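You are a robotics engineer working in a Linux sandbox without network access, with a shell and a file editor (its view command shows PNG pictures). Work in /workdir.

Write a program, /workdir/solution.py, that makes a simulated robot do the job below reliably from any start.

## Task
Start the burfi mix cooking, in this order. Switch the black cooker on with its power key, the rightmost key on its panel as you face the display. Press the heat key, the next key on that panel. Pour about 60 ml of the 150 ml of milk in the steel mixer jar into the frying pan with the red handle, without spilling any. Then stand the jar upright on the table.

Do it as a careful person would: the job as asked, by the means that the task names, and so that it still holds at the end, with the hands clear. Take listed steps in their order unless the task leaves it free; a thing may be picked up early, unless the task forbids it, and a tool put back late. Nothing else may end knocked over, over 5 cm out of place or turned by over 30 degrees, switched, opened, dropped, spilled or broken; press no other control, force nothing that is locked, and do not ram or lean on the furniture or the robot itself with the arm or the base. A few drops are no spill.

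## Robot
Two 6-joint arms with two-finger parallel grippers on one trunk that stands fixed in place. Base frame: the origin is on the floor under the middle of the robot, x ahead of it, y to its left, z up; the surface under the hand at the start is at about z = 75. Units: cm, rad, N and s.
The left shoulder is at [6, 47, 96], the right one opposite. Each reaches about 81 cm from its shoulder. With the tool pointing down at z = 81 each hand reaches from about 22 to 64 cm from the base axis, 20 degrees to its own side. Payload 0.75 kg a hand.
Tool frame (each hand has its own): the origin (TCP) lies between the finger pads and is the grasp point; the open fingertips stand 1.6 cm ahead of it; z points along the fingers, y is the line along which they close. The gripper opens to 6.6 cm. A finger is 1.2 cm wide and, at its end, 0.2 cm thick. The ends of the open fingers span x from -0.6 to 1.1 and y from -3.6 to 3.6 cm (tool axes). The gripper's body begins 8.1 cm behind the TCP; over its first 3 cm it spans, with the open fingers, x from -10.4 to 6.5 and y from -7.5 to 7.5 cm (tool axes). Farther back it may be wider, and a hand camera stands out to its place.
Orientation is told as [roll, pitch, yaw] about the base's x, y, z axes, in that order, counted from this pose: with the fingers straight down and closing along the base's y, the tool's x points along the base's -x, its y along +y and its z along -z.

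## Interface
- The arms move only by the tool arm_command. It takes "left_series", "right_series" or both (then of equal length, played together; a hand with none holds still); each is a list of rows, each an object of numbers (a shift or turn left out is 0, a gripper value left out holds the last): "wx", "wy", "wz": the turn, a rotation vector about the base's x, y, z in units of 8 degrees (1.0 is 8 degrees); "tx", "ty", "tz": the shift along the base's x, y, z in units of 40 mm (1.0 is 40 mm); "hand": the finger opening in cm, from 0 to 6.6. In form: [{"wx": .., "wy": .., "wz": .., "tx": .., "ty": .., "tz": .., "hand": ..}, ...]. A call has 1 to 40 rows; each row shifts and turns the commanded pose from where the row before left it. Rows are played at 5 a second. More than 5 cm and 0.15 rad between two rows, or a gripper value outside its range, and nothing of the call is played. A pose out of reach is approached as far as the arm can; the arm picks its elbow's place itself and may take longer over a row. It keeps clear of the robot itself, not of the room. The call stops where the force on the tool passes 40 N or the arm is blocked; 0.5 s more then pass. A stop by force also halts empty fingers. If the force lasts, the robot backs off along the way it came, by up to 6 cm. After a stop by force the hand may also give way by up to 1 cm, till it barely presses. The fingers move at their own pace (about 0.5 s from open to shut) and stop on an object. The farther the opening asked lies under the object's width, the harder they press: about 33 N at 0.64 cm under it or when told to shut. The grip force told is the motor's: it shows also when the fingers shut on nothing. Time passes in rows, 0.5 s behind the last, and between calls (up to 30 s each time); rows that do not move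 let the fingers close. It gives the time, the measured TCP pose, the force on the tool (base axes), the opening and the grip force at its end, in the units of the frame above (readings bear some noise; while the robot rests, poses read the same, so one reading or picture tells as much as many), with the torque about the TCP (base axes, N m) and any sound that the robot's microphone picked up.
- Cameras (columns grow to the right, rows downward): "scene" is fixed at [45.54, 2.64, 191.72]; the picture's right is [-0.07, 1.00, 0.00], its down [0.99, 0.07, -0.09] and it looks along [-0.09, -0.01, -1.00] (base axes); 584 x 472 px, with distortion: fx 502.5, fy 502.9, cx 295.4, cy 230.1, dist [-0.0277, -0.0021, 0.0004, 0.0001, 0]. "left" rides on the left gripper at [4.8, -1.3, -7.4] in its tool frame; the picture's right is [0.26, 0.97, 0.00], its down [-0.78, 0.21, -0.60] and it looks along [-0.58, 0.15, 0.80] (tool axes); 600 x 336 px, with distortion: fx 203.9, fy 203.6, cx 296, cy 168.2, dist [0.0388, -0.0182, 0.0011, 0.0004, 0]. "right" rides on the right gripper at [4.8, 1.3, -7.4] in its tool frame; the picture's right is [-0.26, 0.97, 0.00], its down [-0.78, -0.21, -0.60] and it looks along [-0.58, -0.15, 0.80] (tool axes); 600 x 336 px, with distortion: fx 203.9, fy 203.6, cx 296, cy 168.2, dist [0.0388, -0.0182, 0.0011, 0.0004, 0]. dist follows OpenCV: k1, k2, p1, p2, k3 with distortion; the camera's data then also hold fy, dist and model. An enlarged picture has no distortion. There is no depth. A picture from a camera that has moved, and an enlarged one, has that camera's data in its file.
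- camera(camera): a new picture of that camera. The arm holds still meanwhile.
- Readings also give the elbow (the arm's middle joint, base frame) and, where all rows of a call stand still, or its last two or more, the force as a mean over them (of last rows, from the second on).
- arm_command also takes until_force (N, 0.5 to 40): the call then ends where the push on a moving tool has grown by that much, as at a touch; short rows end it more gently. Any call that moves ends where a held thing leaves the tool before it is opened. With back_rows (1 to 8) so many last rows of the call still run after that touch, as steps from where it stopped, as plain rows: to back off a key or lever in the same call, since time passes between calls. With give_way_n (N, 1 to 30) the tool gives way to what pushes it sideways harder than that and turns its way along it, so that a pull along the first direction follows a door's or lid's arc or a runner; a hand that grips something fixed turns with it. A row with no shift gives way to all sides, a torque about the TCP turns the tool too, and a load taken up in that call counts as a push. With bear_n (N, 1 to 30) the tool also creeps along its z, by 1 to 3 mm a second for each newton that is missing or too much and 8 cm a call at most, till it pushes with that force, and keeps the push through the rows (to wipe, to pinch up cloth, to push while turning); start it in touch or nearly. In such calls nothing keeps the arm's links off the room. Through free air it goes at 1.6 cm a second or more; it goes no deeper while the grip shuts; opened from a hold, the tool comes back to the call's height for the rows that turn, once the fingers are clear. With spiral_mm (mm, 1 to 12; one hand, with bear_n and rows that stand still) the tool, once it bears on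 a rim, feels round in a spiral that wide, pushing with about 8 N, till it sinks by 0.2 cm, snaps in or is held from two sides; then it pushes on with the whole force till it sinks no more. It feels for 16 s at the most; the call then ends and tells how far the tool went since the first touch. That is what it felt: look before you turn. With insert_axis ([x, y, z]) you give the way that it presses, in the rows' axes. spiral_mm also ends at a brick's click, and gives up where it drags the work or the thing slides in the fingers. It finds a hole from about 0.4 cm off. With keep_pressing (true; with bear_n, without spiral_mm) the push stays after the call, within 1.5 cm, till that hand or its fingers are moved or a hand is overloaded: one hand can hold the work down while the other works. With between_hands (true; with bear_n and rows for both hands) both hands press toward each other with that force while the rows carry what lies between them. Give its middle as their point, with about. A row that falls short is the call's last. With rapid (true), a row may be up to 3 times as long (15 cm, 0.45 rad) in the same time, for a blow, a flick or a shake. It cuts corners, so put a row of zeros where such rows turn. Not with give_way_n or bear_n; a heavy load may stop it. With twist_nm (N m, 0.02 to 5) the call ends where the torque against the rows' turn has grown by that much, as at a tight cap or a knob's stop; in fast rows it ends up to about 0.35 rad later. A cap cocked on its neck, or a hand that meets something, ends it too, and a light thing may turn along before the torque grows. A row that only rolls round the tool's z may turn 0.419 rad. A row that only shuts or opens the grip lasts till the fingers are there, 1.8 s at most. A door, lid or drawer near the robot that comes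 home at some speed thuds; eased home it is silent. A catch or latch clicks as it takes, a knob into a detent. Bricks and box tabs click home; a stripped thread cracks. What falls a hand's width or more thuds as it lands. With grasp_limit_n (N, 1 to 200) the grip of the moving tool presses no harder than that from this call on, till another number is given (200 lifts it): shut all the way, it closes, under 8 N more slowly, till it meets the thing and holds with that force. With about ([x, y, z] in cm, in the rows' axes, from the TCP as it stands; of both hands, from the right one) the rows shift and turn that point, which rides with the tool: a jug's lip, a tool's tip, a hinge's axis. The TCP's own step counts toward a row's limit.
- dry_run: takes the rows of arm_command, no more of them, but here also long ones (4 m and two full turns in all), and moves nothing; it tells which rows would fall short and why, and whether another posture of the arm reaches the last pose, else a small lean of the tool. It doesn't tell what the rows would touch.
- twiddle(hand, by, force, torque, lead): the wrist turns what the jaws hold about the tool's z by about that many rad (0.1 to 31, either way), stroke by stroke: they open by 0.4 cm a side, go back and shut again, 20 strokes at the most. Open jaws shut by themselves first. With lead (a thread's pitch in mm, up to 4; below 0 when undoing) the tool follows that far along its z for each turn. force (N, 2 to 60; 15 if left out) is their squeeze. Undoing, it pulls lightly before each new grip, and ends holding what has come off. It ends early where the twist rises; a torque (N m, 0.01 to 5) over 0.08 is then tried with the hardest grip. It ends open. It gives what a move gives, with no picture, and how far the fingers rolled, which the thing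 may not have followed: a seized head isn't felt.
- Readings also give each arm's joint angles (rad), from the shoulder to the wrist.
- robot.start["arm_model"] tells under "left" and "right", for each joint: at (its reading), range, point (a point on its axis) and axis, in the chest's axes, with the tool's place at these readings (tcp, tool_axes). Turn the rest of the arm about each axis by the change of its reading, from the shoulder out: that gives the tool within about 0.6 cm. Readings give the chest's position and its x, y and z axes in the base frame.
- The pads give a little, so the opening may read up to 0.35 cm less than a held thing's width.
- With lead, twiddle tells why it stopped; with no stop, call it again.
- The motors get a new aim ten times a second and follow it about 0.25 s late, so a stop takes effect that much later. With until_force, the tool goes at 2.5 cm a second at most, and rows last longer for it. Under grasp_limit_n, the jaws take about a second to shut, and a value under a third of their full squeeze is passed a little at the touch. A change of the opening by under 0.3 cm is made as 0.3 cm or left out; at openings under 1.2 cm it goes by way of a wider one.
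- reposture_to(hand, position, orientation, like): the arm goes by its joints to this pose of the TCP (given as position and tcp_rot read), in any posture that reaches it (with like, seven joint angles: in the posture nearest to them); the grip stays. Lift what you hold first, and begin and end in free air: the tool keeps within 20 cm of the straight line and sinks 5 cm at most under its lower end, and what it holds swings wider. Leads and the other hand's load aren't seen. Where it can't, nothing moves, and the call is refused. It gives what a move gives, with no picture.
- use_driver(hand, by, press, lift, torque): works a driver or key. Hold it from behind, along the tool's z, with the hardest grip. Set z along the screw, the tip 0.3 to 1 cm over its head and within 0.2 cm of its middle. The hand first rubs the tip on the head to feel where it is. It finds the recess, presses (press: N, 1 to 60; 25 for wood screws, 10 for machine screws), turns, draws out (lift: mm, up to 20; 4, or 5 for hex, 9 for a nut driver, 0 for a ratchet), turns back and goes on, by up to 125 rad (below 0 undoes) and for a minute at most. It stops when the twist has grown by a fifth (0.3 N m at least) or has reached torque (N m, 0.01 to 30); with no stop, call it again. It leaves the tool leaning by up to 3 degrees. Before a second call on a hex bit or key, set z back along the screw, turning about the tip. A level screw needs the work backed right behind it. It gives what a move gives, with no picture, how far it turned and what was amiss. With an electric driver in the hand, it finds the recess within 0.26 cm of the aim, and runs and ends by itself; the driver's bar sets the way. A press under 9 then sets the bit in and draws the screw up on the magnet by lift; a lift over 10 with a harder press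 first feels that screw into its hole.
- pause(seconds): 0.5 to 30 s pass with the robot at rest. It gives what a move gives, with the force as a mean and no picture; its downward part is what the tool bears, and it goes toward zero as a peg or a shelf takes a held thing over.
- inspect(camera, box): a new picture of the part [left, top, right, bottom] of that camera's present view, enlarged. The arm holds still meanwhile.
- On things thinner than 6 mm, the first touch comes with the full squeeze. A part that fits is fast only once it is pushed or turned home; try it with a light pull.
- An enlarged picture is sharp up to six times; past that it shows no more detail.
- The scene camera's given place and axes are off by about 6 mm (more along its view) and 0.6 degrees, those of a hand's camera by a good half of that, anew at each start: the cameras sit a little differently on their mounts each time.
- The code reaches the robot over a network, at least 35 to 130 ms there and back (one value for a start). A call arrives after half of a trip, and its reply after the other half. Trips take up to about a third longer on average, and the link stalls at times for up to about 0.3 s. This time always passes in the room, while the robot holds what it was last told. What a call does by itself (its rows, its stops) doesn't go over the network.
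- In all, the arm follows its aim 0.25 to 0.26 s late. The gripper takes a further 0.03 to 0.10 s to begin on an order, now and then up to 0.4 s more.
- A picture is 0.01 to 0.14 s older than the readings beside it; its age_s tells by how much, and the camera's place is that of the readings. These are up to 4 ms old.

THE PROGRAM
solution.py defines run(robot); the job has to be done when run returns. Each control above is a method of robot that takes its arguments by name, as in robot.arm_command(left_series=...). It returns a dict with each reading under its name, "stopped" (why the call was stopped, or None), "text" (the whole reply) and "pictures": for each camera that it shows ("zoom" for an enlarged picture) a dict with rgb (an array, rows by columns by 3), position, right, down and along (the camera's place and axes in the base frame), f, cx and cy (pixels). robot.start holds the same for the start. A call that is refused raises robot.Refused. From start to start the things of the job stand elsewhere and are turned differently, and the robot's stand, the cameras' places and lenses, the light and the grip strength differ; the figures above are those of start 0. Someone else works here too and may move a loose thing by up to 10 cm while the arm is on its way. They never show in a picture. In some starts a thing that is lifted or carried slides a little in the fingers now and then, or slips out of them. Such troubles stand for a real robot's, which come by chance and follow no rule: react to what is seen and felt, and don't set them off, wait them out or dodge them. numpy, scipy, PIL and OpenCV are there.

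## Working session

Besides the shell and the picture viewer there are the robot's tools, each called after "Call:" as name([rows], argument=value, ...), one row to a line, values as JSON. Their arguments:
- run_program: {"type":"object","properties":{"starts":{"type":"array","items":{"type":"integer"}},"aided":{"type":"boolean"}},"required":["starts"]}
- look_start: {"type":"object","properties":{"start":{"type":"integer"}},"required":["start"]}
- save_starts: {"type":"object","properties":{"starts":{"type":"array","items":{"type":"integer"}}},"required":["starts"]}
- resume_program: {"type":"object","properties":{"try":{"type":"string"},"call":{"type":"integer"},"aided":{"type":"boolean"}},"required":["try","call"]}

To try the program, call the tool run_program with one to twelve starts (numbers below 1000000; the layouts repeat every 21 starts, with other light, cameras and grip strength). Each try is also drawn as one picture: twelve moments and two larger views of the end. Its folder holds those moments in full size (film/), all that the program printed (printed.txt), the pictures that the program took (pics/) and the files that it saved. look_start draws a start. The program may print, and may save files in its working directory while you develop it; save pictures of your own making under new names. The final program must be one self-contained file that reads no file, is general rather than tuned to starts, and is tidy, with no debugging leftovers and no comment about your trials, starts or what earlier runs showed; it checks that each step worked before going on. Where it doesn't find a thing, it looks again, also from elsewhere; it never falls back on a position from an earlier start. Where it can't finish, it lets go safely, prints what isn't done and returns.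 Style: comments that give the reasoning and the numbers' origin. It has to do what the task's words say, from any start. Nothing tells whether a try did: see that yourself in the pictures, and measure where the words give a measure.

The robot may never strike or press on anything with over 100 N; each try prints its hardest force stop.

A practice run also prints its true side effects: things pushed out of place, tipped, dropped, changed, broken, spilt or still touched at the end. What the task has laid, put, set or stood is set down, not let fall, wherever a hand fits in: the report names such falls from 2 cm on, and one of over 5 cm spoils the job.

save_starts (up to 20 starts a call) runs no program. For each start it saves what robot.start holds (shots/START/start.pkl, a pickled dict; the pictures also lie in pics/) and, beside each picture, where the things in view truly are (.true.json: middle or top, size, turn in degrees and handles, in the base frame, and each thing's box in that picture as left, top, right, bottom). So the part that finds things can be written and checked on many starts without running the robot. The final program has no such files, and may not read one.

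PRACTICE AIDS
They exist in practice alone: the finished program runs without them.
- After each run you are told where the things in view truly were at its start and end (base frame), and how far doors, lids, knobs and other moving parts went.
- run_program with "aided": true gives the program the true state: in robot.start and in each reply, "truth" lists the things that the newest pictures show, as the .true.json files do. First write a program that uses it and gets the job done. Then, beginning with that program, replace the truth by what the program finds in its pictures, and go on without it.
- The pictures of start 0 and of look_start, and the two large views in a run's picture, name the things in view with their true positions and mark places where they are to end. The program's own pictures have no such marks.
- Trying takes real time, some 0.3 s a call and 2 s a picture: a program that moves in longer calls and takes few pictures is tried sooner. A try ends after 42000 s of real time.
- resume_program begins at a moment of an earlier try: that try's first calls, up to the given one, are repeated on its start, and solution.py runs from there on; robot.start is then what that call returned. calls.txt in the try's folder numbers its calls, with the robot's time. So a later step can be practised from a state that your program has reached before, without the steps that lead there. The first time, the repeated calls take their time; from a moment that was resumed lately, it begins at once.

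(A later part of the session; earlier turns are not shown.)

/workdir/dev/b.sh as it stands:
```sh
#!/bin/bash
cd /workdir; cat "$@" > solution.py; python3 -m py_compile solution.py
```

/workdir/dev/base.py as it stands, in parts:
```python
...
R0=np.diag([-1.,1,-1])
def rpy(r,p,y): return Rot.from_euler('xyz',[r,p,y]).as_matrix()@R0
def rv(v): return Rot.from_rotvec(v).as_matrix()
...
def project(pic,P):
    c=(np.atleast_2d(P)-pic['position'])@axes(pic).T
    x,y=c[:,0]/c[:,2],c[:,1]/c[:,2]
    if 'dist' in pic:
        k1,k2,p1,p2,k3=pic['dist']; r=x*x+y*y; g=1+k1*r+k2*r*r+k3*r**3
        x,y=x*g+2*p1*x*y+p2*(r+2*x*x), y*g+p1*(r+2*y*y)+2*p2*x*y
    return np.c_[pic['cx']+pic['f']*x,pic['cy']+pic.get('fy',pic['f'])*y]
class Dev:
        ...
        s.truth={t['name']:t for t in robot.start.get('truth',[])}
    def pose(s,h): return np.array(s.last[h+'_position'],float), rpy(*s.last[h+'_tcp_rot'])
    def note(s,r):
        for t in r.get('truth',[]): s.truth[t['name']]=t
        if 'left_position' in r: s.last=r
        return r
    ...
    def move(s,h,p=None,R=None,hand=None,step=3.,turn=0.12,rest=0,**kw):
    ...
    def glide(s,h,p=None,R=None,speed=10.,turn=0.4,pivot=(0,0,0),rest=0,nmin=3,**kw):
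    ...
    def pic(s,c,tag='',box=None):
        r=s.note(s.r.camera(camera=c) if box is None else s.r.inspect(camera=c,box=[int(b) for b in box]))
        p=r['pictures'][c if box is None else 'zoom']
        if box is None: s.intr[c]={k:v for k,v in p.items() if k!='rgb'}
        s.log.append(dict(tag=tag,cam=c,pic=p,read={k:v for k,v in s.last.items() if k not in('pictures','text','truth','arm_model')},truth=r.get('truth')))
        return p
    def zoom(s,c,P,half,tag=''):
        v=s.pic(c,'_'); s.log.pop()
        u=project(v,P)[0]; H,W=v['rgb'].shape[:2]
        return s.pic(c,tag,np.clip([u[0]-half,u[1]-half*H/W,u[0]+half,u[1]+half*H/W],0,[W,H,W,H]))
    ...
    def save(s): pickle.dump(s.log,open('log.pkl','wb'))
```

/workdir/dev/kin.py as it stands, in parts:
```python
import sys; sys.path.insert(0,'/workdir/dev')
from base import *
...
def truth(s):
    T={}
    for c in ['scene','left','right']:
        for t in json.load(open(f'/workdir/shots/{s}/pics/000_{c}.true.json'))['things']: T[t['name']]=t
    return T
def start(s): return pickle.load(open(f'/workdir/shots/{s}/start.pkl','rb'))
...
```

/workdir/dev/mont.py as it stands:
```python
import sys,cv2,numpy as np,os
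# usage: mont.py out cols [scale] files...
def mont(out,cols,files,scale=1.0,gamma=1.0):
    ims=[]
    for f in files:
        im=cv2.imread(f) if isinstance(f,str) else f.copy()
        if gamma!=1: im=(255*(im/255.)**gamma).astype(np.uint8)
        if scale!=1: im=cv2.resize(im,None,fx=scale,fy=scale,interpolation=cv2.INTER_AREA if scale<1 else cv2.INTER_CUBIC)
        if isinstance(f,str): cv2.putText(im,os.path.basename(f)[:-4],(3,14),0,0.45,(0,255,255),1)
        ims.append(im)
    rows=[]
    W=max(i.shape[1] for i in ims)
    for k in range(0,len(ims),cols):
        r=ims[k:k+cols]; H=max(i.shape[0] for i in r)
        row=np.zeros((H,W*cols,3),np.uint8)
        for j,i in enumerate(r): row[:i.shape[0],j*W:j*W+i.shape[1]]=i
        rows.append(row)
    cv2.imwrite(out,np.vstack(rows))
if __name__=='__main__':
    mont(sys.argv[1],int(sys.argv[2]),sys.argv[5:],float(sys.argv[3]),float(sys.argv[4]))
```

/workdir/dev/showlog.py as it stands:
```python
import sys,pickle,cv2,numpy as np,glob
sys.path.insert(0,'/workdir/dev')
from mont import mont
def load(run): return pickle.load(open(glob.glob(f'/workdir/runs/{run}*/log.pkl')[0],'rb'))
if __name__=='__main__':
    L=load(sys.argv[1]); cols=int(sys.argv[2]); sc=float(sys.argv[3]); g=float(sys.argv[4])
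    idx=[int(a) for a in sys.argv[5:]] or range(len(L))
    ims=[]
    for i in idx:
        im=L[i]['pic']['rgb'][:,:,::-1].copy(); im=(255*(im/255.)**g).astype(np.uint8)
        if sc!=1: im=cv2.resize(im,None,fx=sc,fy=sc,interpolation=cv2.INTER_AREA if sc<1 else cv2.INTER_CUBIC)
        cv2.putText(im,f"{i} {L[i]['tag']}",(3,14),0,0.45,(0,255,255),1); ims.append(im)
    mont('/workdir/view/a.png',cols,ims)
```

```bash
cd /workdir; head -20 runs/008_start1/printed.txt | cut -c1-200; python3 dev/showlog.py 008 5 0.64 0.8
```

```text
 left t 12.0 p [24.77 31.68 83.65] err [-0.03  0.08  0.75] [-0.8 -0.4 -0. ] F [0.8, -2.1, 8.0] w 4.99 0.2 q [0.679, -0.054, 0.0, 2.482, 0.012, 0.702, 0.668]
shut left t 17.4 p [24.76 31.65 83.56] err [-0.04  0.05  0.66] [-1.  -0.5  0.1] F [-0.5, 2.4, 6.5] w 0.39 33.0 q [0.679, -0.054, 0.0, 2.485, 0.014, 0.693, 0.668]
lifted left t 23.3 p [ 24.64  31.76 100.39] err [-0.16  0.16 -0.51] [ 0.8  1.4 -0.2] F [1.5, -2.7, -13.4] w 0.36 32.9 q [0.681, -0.354, 0.0, 2.121, 0.005, 1.403, 0.675]
{'name': 'mixer jar', 'centre': [23.5, 26.8, 96.9], 'size': [10.1, 10.1, 10.2], 'yaw': 64.0, 'tilt': 3, 'foot_top_z': [91.4, 102.4]}
over left t 32.2 p [ 41.9    8.74 101.17] err [-0.214  0.149 -0.615] [1.2 2.4 0.2] F [-12.7, 15.9, -10.2] w 0.36 32.7 q [0.897, 0.433, 0.0, 1.155, -0.218, 1.337, -1.257]
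30 left t 35.3 p [ 45.84   4.65 101.15] err [-0.245  0.329 -0.837] [1.6 2.8 0.1] F [-13.7, 17.9, -8.5] w 0.36 32.6 q [0.934, 0.545, 0.0, 1.028, -0.374, 1.206, -1.185]
38 left t 40.3 p [46.91  3.08 98.4 ] err [-0.058  0.243 -0.505] [0.9 2.5 0.3] F [2.0, -1.8, 2.8] w 0.36 33.5 q [0.967, 0.553, 0.0, 1.162, -0.553, 0.986, -1.002]
41 left t 46.6 p [47.54  2.89 98.67] err [-0.187  0.186 -0.944] [1.1 2.7 0.1] F [-7.0, 11.4, -3.8] w 0.36 32.9 q [0.969, 0.557, 0.0, 1.168, -0.606, 0.956, -0.972]
    [47.5, 5.6, 92.7] 43 read tilt 41.2 []
44 left t 52.9 p [48.31  2.82 99.38] err [-0.139  0.244 -0.981] [1.1 2.8 0.4] F [-1.7, 2.2, -2.1] w 0.36 33.9 q [0.969, 0.557, 0.0, 1.168, -0.663, 0.934, -0.937]
    [48.6, 5.5, 93.3] 46 read tilt 44.1 []
47 left t 59.2 p [ 48.97   2.73 100.08] err [-0.161  0.274 -1.066] [1.5 2.9 0.3] F [-0.5, 0.1, -0.9] w 0.36 33.0 q [0.969, 0.557, 0.0, 1.169, -0.719, 0.911, -0.908]
    [49.6, 5.5, 94.0] 49 read tilt 47.0 []
50 left t 65.5 p [ 49.67   2.56 100.79] err [-0.102  0.217 -1.177] [1.4 2.8 0.1] F [-0.2, -0.5, -0.7] w 0.36 33.1 q [0.969, 0.557, 0.0, 1.173, -0.782, 0.881, -0.869]
    [50.6, 5.4, 94.7] 52 read tilt 50.1 []
53 left t 72.1 p [ 50.23   2.43 101.49] err [-0.139  0.192 -1.33 ] [1.3 3.  0. ] F [-6.3, 9.5, -4.9] w 0.36 33.2 q [0.969, 0.557, 0.0, 1.175, -0.84, 0.86, -0.831]
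    [51.5, 5.3, 95.4] 55 read tilt 52.9 []
56 left t 78.4 p [ 50.89   2.43 102.4 ] err [-0.032  0.29  -1.303] [1.5 2.8 0.3] F [-5.7, 7.3, -3.0] w 0.36 32.9 q [0.97, 0.557, 0.0, 1.175, -0.913, 0.846, -0.785]
    [52.5, 5.4, 96.3] 58 read tilt 56.1 []
59 left t 85.0 p [ 51.37   2.32 103.19] err [-0.059  0.269 -1.425] [1.4 3.1 0.5] F [-5.6, 6.5, -3.4] w 0.36 33.0 q [0.97, 0.557, 0.0, 1.175, -0.972, 0.829, -0.744]
```

View /workdir/view/a.png

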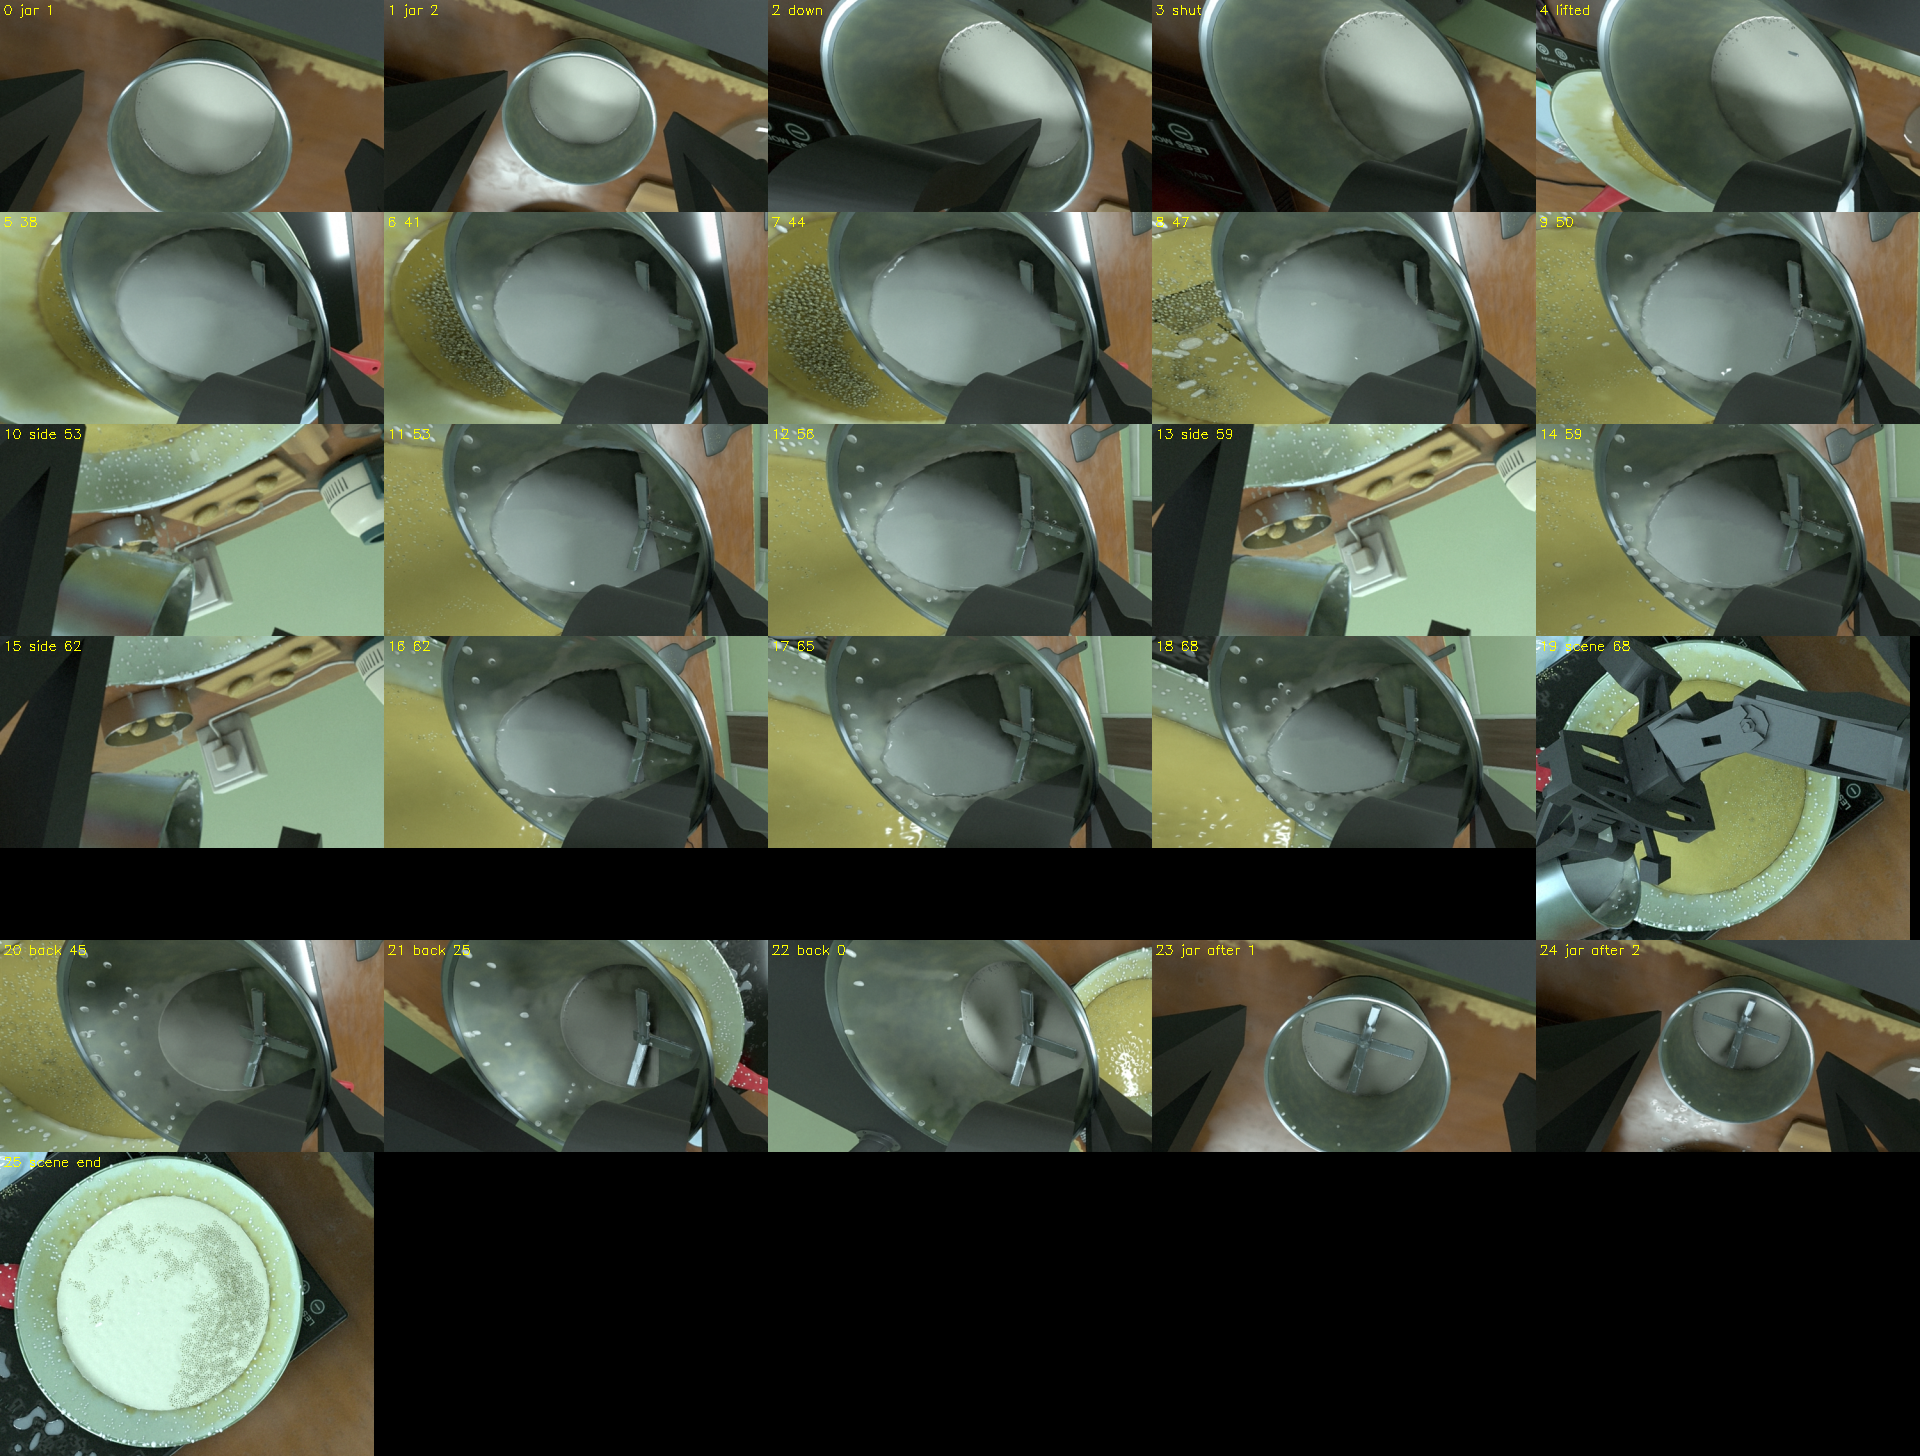

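```bash
cd /workdir; python3 dev/showlog.py 008 3 1.1 0.8 6 7 8 10 13 15 12 19 25; ls -la --time-style=full-iso runs/008_start1 runs/007_start1 | grep -E "solution|film.png|log"; cat runs/008_start1/calls.txt | sed -n '14,60p' | tr '\n' ';'
```

```text
-rw-r--r-- 1 agent agent 1060498 1970-01-01 00:00:00.000000000 +0000 film.png
-rw-r--r-- 1 agent agent    3649 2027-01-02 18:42:14.409340998 +0000 solution.py
-rw-r--r-- 1 agent agent  1208981 1970-01-01 00:00:00.000000000 +0000 film.png
-rw-r--r-- 1 agent agent 16117509 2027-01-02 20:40:08.031341608 +0000 log.pkl
-rw-r--r-- 1 agent agent     7820 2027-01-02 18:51:14.564087500 +0000 solution.py
14 23.4 s inspect;15 32.2 s arm_command;16 35.3 s arm_command;17 40.3 s arm_command;18 40.5 s inspect;19 42.7 s arm_command;20 46.6 s arm_command;21 46.8 s inspect;22 49.0 s arm_command;23 52.9 s arm_command;24 53.0 s inspect;25 55.3 s arm_command;26 59.2 s arm_command;27 59.4 s inspect;28 61.6 s arm_command;29 65.5 s arm_command;30 65.6 s inspect;31 67.9 s arm_command;32 68.1 s camera;33 68.2 s inspect;34 72.1 s arm_command;35 72.3 s inspect;36 74.6 s arm_command;37 78.4 s arm_command;38 78.6 s inspect;39 80.8 s arm_command;40 81.0 s camera;41 81.1 s inspect;42 85.0 s arm_command;43 85.2 s inspect;44 87.4 s arm_command;45 87.5 s camera;46 87.7 s inspect;47 91.5 s arm_command;48 91.7 s inspect;49 94.0 s arm_command;50 97.8 s arm_command;51 98.0 s inspect;52 100.2 s arm_command;53 104.1 s arm_command;54 104.2 s inspect;55 104.4 s camera;56 104.6 s inspect;57 111.5 s arm_command;58 111.7 s inspect;59 118.1 s arm_command;60 118.2 s inspect;
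```

View /workdir/view/a.png

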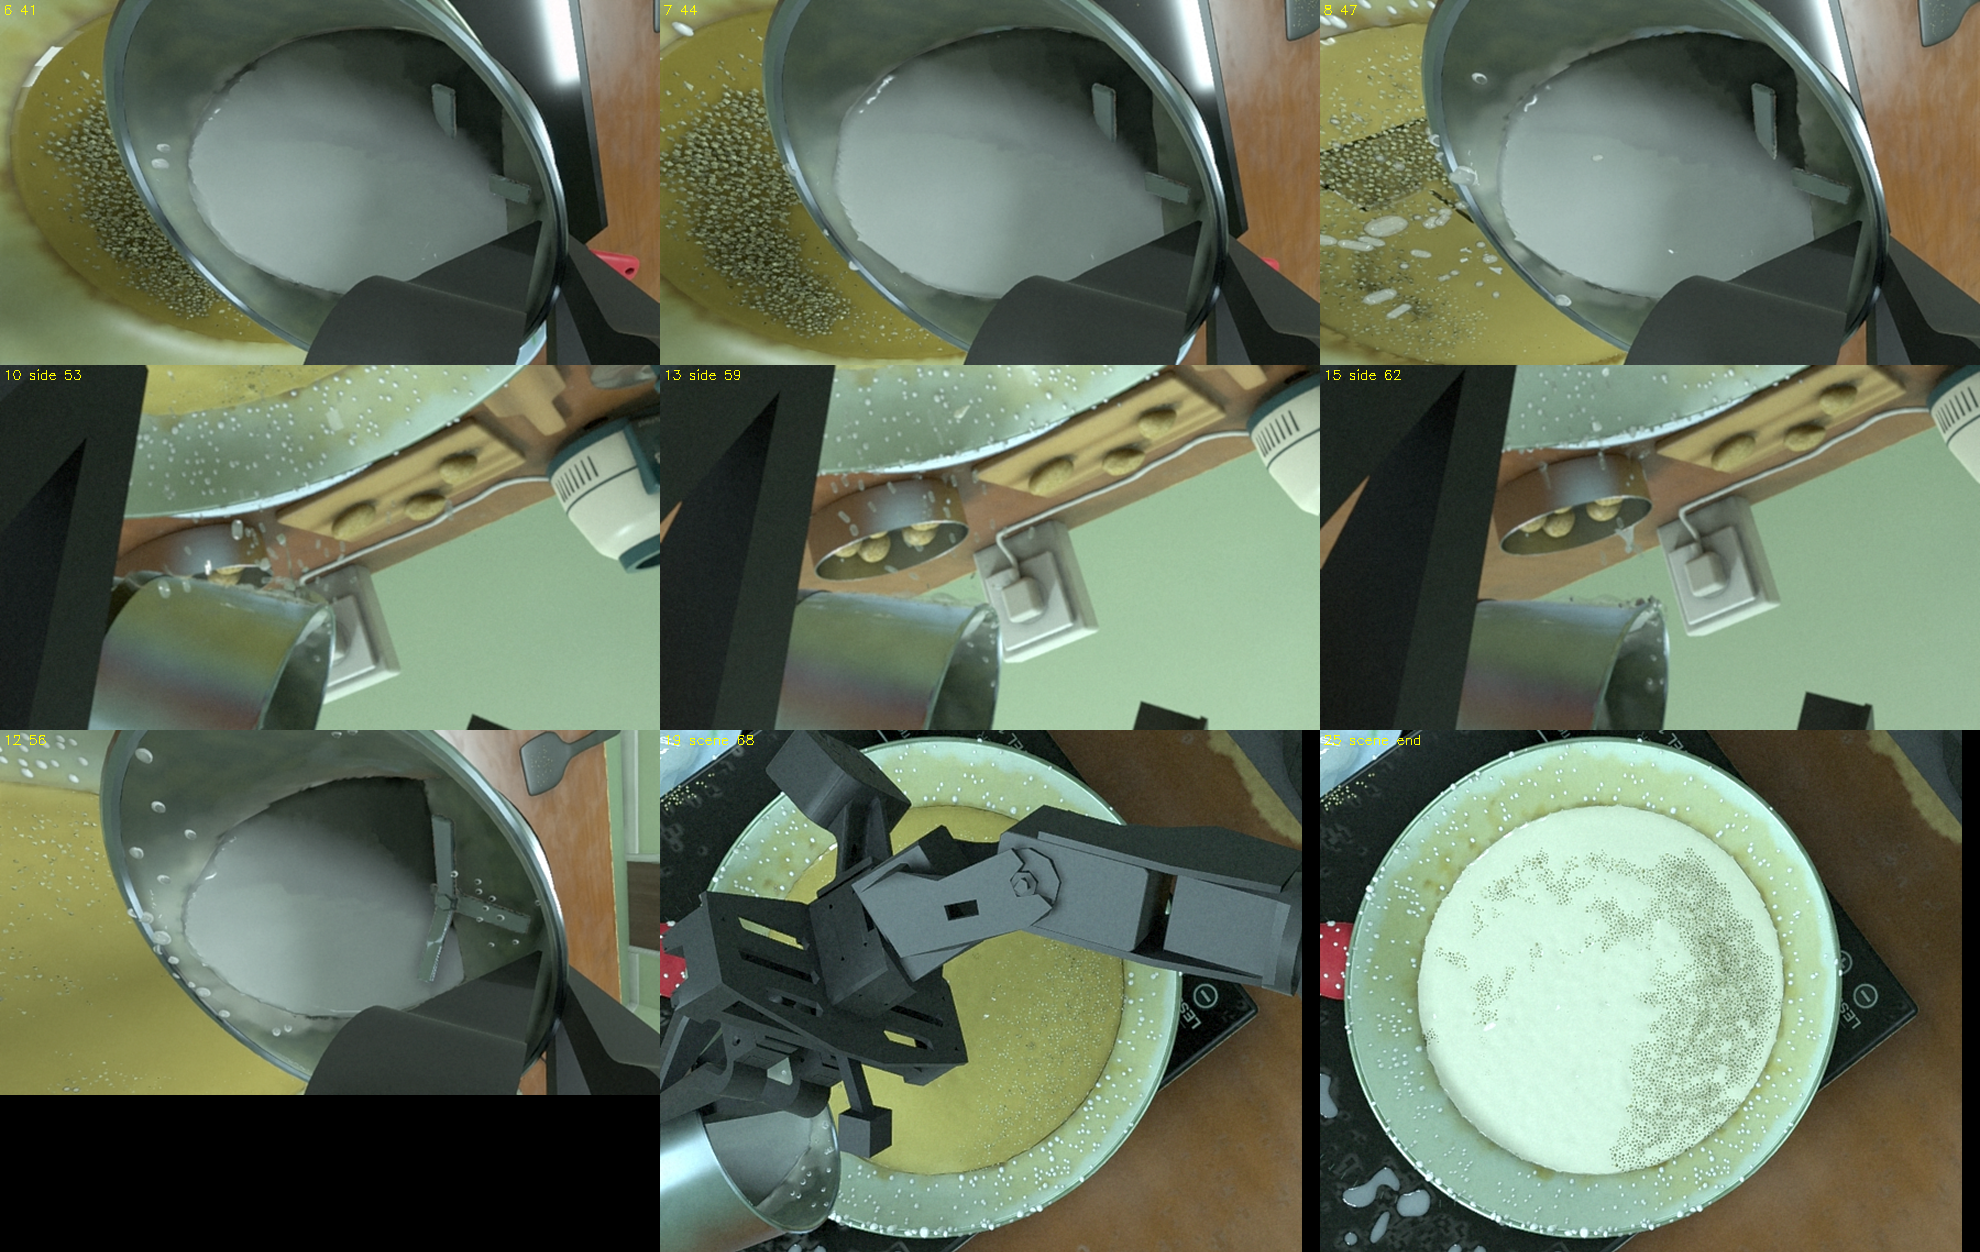

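```bash
cd /workdir; for r in runs/*; do echo $r; stat -c '  %n  m=%y c=%z' $r/solution.py $r/film.png $r/log.pkl 2>/dev/null | cut -c1-140; done; stat -c '%n %z' runs/008_start1/pics/*.png | cut -c22-62 | tr '\n' ';'; ps aux | head -20
```

```text
runs/003_start0
  runs/003_start0/solution.py  m=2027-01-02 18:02:50.537764340 +0000 c=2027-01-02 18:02:50.537764340 +0000
  runs/003_start0/film.png  m=1970-01-01 00:00:00.000000000 +0000 c=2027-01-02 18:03:01.474890960 +0000
runs/004_start0
  runs/004_start0/solution.py  m=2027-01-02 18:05:13.440693792 +0000 c=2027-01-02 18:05:13.440693792 +0000
  runs/004_start0/film.png  m=1970-01-01 00:00:00.000000000 +0000 c=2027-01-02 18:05:54.210899217 +0000
  runs/004_start0/log.pkl  m=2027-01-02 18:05:48.970898967 +0000 c=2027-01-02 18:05:48.970898967 +0000
runs/005_start0
  runs/005_start0/solution.py  m=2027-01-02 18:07:45.934348805 +0000 c=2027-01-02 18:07:45.934348805 +0000
  runs/005_start0/film.png  m=1970-01-01 00:00:00.000000000 +0000 c=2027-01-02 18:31:57.194973938 +0000
  runs/005_start0/log.pkl  m=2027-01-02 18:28:30.218964043 +0000 c=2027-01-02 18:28:30.218964043 +0000
runs/006_start1
  runs/006_start1/solution.py  m=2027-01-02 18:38:04.867352112 +0000 c=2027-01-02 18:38:04.867352112 +0000
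  runs/006_start1/film.png  m=1970-01-01 00:00:00.000000000 +0000 c=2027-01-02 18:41:45.907002082 +0000
  runs/006_start1/log.pkl  m=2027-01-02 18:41:22.320217169 +0000 c=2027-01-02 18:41:22.320217169 +0000
runs/007_start1
  runs/007_start1/solution.py  m=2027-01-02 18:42:14.409340998 +0000 c=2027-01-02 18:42:14.409340998 +0000
  runs/007_start1/film.png  m=1970-01-01 00:00:00.000000000 +0000 c=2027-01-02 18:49:46.803025072 +0000
runs/008_start1
  runs/008_start1/solution.py  m=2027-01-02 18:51:14.564087500 +0000 c=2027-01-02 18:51:14.564087500 +0000
  runs/008_start1/film.png  m=1970-01-01 00:00:00.000000000 +0000 c=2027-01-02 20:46:27.867359767 +0000
  runs/008_start1/log.pkl  m=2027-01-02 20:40:08.031341608 +0000 c=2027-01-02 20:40:08.031341608 +0000
000_left.png 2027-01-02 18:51:14.87747963;000_right.png 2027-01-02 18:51:14.8772100;000_scene.png 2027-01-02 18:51:14.8766896;004_left.png 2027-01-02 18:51:20.28916594;005_zoom.png 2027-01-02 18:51:20.72559718;007_left.png 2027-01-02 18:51:22.41681767;008_zoom.png 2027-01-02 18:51:22.80531484;012_zoom.png 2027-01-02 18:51:26.55554131;015_zoom.png 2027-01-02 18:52:03.10303158;018_zoom.png 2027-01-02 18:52:09.85325470;024_zoom.png 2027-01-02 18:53:10.25138643;028_zoom.png 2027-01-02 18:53:52.59597062;032_zoom.png 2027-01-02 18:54:41.96245754;036_zoom.png 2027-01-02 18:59:12.40471864;040_zoom.png 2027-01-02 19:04:34.87924561;042_right.png 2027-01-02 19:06:50.9419185;043_zoom.png 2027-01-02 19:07:02.56747553;046_zoom.png 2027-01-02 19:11:18.43497751;050_zoom.png 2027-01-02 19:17:27.82081997;052_right.png 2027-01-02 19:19:56.7671115;053_zoom.png 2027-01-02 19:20:09.51435665;056_zoom.png 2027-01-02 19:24:57.54569507;058_right.png 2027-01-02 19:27:48.5005566;059_zoom.png 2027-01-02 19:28:01.60621756;062_zoom.png 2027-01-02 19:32:29.49524549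;066_zoom.png 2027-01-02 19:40:03.16676212;070_zoom.png 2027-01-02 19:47:52.02362990;071_scene.png 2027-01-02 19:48:05.7866682;072_zoom.png 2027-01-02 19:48:22.07956075;075_zoom.png 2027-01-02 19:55:19.58058397;078_zoom.png 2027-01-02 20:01:18.05302068;081_zoom.png 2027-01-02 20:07:51.56957505;098_left.png 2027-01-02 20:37:24.29694226;099_zoom.png 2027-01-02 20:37:34.54114635;101_left.png 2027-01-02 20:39:29.59346431;102_zoom.png 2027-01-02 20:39:42.86435967;103_scene.png 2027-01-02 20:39:55.9437071;104_zoom.png 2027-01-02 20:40:08.00952031;USER       PID %CPU %MEM    VSZ   RSS TTY      STAT START   TIME COMMAND
root         1  0.1  0.3  64660 12748 ?        S<Ll 11:00   0:58 /process_api --firecracker-init --addr 0.0.0.0:2024 --max-ws-buffer-size 32768 --block-local-connections --log-vsock-port 5002 --control-vsock-port 5001 --listen-vsock-port 2024 --tcp-readiness-only --auth-required
root         2  0.0  0.0      0     0 ?        S    11:00   0:00 [kthreadd]
root         3  0.0  0.0      0     0 ?        S    11:00   0:00 [pool_workqueue_release]
root         4  0.0  0.0      0     0 ?        I<   11:00   0:00 [kworker/R-rcu_gp]
root         5  0.0  0.0      0     0 ?        I<   11:00   0:00 [kworker/R-sync_wq]
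root         6  0.0  0.0      0     0 ?        I<   11:00   0:00 [kworker/R-kvfree_rcu_reclaim]
root         7  0.0  0.0      0     0 ?        I<   11:00   0:00 [kworker/R-slub_flushwq]
root         8  0.0  0.0      0     0 ?        I<   11:00   0:00 [kworker/R-netns]
root        10  0.0  0.0      0     0 ?        I<   11:00   0:00 [kworker/0:0H-kblockd]
root        12  0.0  0.0      0     0 ?        I    11:00   0:00 [kworker/u8:0-ext4-rsv-conversion]
root        13  0.0  0.0      0     0 ?        I<   11:00   0:00 [kworker/R-mm_percpu_wq]
root        14  0.0  0.0      0     0 ?        S    11:00   0:00 [ksoftirqd/0]
root        15  0.0  0.0      0     0 ?        I    11:00   0:01 [rcu_preempt]
root        16  0.0  0.0      0     0 ?        S    11:00   0:00 [rcu_exp_par_gp_kthread_worker/0]
root        17  0.0  0.0      0     0 ?        S    11:00   0:00 [rcu_exp_gp_kthread_worker]
root        18  0.0  0.0      0     0 ?        S    11:00   0:00 [migration/0]
root        19  0.0  0.0      0     0 ?        I<   11:00   0:00 [kworker/R-vmap_drain]
root        20  0.0  0.0      0     0 ?        I<   11:00   0:00 [kworker/R-vmap_drain_helpers]
root        21  0.0  0.0      0     0 ?        S    11:00   0:00 [cpuhp/0]
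```

```bash
cd /workdir
python3 - <<'E'
import sys; sys.path.insert(0,'/workdir/dev')
from kin import *
for s in range(0,40,3):
    st=start(s); o=[]
    for h in('left','right'):
        p=st['pictures'][h]; R=rpy(*st[h+'_tcp_rot']); t=np.array(st[h+'_position'])
        o+=[R.T@(p['position']-t),R.T@p['along'],p['f'],p['cx'],p['cy'],p['rgb'].shape[:2]]
    print(s,*o)
from mont import mont
ims=[]
for s in range(12):
    for h in ('left','right'):
        im=start(s)['pictures'][h]['rgb'][70:210,170:430,::-1].copy(); cv2.putText(im,f'{s}{h[0]}',(3,14),0,0.45,(0,255,255),1); ims.append(im)
mont('/workdir/view/a.png',6,ims,1,0.7)
E
```

```text
0 [ 4.825 -1.31  -7.487] [-0.578  0.152  0.802] 203.9 296.0 168.2 (336, 600) [ 4.936  1.247 -7.289] [-0.577 -0.153  0.802] 203.9 296.0 168.2 (336, 600)
3 [ 4.805 -1.323 -7.479] [-0.576  0.153  0.803] 203.9 296.0 168.2 (336, 600) [ 4.958  1.242 -7.291] [-0.576 -0.154  0.803] 203.9 296.0 168.2 (336, 600)
6 [ 4.807 -1.333 -7.479] [-0.577  0.154  0.802] 203.9 296.0 168.2 (336, 600) [ 4.968  1.262 -7.301] [-0.577 -0.154  0.802] 203.9 296.0 168.2 (336, 600)
9 [ 4.812 -1.328 -7.466] [-0.577  0.153  0.802] 203.9 296.0 168.2 (336, 600) [ 4.968  1.292 -7.291] [-0.578 -0.154  0.802] 203.9 296.0 168.2 (336, 600)
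12 [ 4.79  -1.308 -7.482] [-0.577  0.153  0.802] 203.9 296.0 168.2 (336, 600) [ 4.976  1.275 -7.292] [-0.578 -0.152  0.802] 203.9 296.0 168.2 (336, 600)
15 [ 4.835 -1.308 -7.461] [-0.577  0.153  0.802] 203.9 296.0 168.2 (336, 600) [ 4.94   1.287 -7.292] [-0.578 -0.152  0.802] 203.9 296.0 168.2 (336, 600)
18 [ 4.802 -1.366 -7.466] [-0.577  0.153  0.802] 203.9 296.0 168.2 (336, 600) [ 4.963  1.262 -7.291] [-0.577 -0.152  0.802] 203.9 296.0 168.2 (336, 600)
21 [ 4.82  -1.333 -7.478] [-0.577  0.151  0.803] 203.9 296.0 168.2 (336, 600) [ 4.941  1.277 -7.279] [-0.576 -0.156  0.802] 203.9 296.0 168.2 (336, 600)
24 [ 4.812 -1.318 -7.481] [-0.577  0.151  0.802] 203.9 296.0 168.2 (336, 600) [ 4.951  1.273 -7.271] [-0.576 -0.155  0.803] 203.9 296.0 168.2 (336, 600)
27 [ 4.807 -1.353 -7.49 ] [-0.577  0.153  0.802] 203.9 296.0 168.2 (336, 600) [ 4.971  1.238 -7.283] [-0.577 -0.152  0.802] 203.9 296.0 168.2 (336, 600)
30 [ 4.85  -1.341 -7.468] [-0.578  0.151  0.802] 203.9 296.0 168.2 (336, 600) [ 4.978  1.253 -7.251] [-0.577 -0.155  0.802] 203.9 296.0 168.2 (336, 600)
33 [ 4.834 -1.357 -7.447] [-0.578  0.151  0.802] 203.9 296.0 168.2 (336, 600) [ 4.948  1.248 -7.264] [-0.578 -0.154  0.802] 203.9 296.0 168.2 (336, 600)
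36 [ 4.79  -1.338 -7.461] [-0.576  0.153  0.803] 203.9 296.0 168.2 (336, 600) [ 4.866  1.207 -7.142] [-0.577 -0.151  0.802] 203.9 296.0 168.2 (336, 600)
39 [ 4.827 -1.34  -7.473] [-0.577  0.152  0.802] 203.9 296.0 168.2 (336, 600) [ 4.958  1.283 -7.281] [-0.577 -0.153  0.802] 203.9 296.0 168.2 (336, 600)
```

View /workdir/view/a.png

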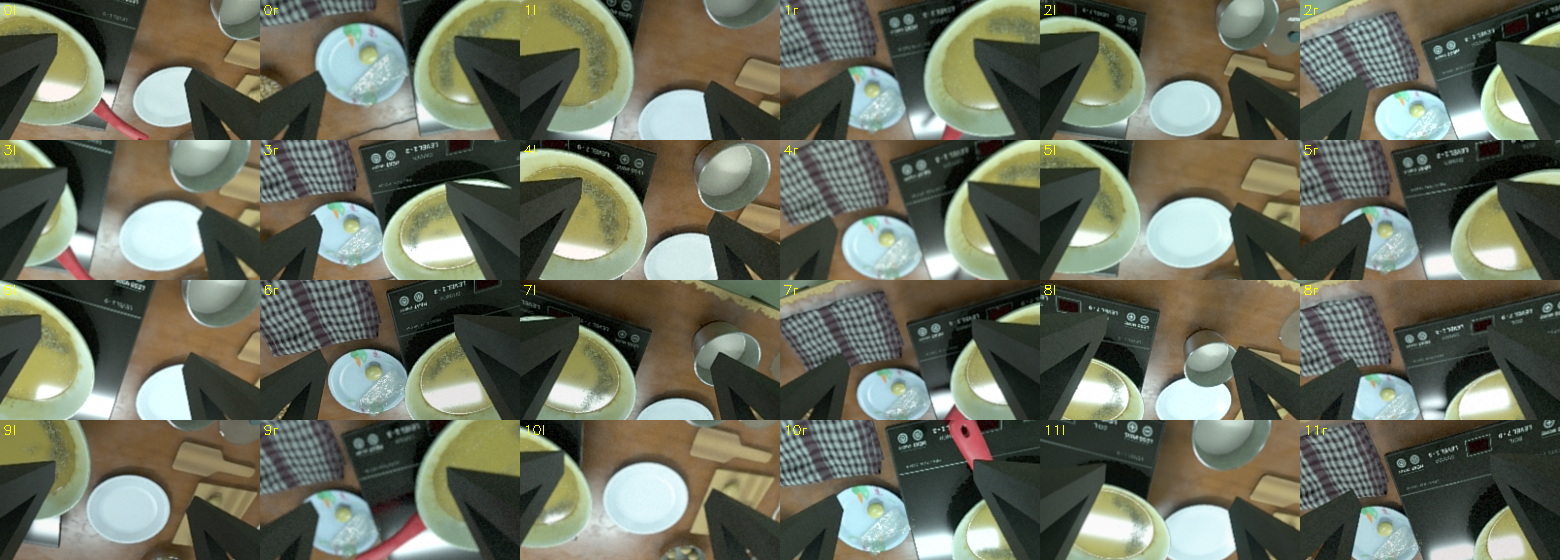

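```bash
cd /workdir
cat > dev/e5.py <<'E'
def run(robot):
    d=Dev(robot)
    try: go(d)
    except SystemExit: pass
    d.save()
BOX=[0,0,330,230]
def go(d):
    for c,p in d.r.start['pictures'].items():
        d.log.append(dict(tag='start',cam=c,pic=p,read={k:v for k,v in d.last.items() if k not in('pictures','text','truth','arm_model')},truth=d.r.start['truth']))
    d.move('left',[24,58,104],rpy(0,0,0.),step=4); d.move('right',[24,-42,104],rpy(0,0,0.),step=4,rest=2)
    for c in('scene','left','right'): d.pic(c,'park')
    jar=np.array(d.truth['mixer jar']['centre']); key=np.array(d.truth['power key']['handles'][0])
    t=d.truth['frying pan']; y=np.radians(t['yaw'])
    pan=np.r_[t['centre'][:2],0]+rv([0,0,y])@[-5.75,-1.05,0]
    top=jar+[0,0,5.1]; f=d.intr['scene']['f']/(d.intr['scene']['position'][2]-82)
    d.zoom('scene',key+[0,8,0],16*f,'panel'); d.zoom('scene',pan+[0,0,87],18*f,'pan'); d.zoom('scene',top,10*f,'jar')
    yaw=1.4 if t['handles'][0][0]<37 else 0.1 if t['handles'][0][0]<42 else 0.7
    R=rv([0,0,yaw])@rv([0,-.35,0])@R0; TIP=np.array([.6,0,1.6])
    d.move('right',key+[0,0,14]-R@TIP,R,hand=0)
    for h in (6,3.5,1.5):
        d.move('right',key+[0,0,h]-R@TIP,R,step=2,rest=2); d.pic('right',f'key {h}',[200,40,400,152])
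    d.pic('right','key full')
    d.move('right',key+[0,0,16]-R@TIP,R); d.move('right',[24,-42,104],rpy(0,0,0),step=4)
    d.move('left',top+[-5,0,14],rpy(0,0,0),rest=2); d.zoom('left',top,110,'jar 1')
    d.move('left',top+[-2,1,6],rpy(0,0,0),rest=2); d.zoom('left',top,130,'jar 2')
    d.move('left',top+[0,4.9,3],rpy(0,0,0),rest=2); d.pic('left','above',[60,0,360,200])
    d.move('left',top+[0,4.9,-2.3],rpy(0,0,0),step=1,rest=2); d.pic('left','down',BOX)
    d.note(d.r.arm_command(left_series=[{'hand':float(w)} for w in np.arange(6.2,1.1,-.35)]+[{'hand':0.}]+[{'tx':0.}]*5))
    d.pic('left','shut',BOX)
    d.glide('left',d.cmd['left'][0]+[0,0,18],rest=8); d.pic('left','lifted',BOX)
    b=np.radians(25); u=np.array([-np.sin(b),-np.cos(b),0]); LIP=np.array([0,-4.9,-1.5])+4.9*u
    m=np.radians(165); ax=np.array([-np.sin(m),np.cos(m),0])
    def pose(th,lip):
        Ru=rpy(0,0,0); w=Ru@u; Ru=rv([0,0,m-np.arctan2(w[1],w[0])])@Ru
        R=rv(np.radians(th)*ax)@Ru
        return lip-R@LIP,R
    v=pan[:2]-[6,47]; D=np.linalg.norm(v)
    p,R=pose(28,np.r_[[6,47]+v/D*min(D-4,50),99]); d.glide('left',p,R,rest=12); d.pic('left','28',BOX); d.pic('left','28 full'); d.zoom('scene',pan+[0,0,87],22*f,'over')
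E
dev/b.sh dev/base.py dev/e5.py
```

```text
(no output)
```

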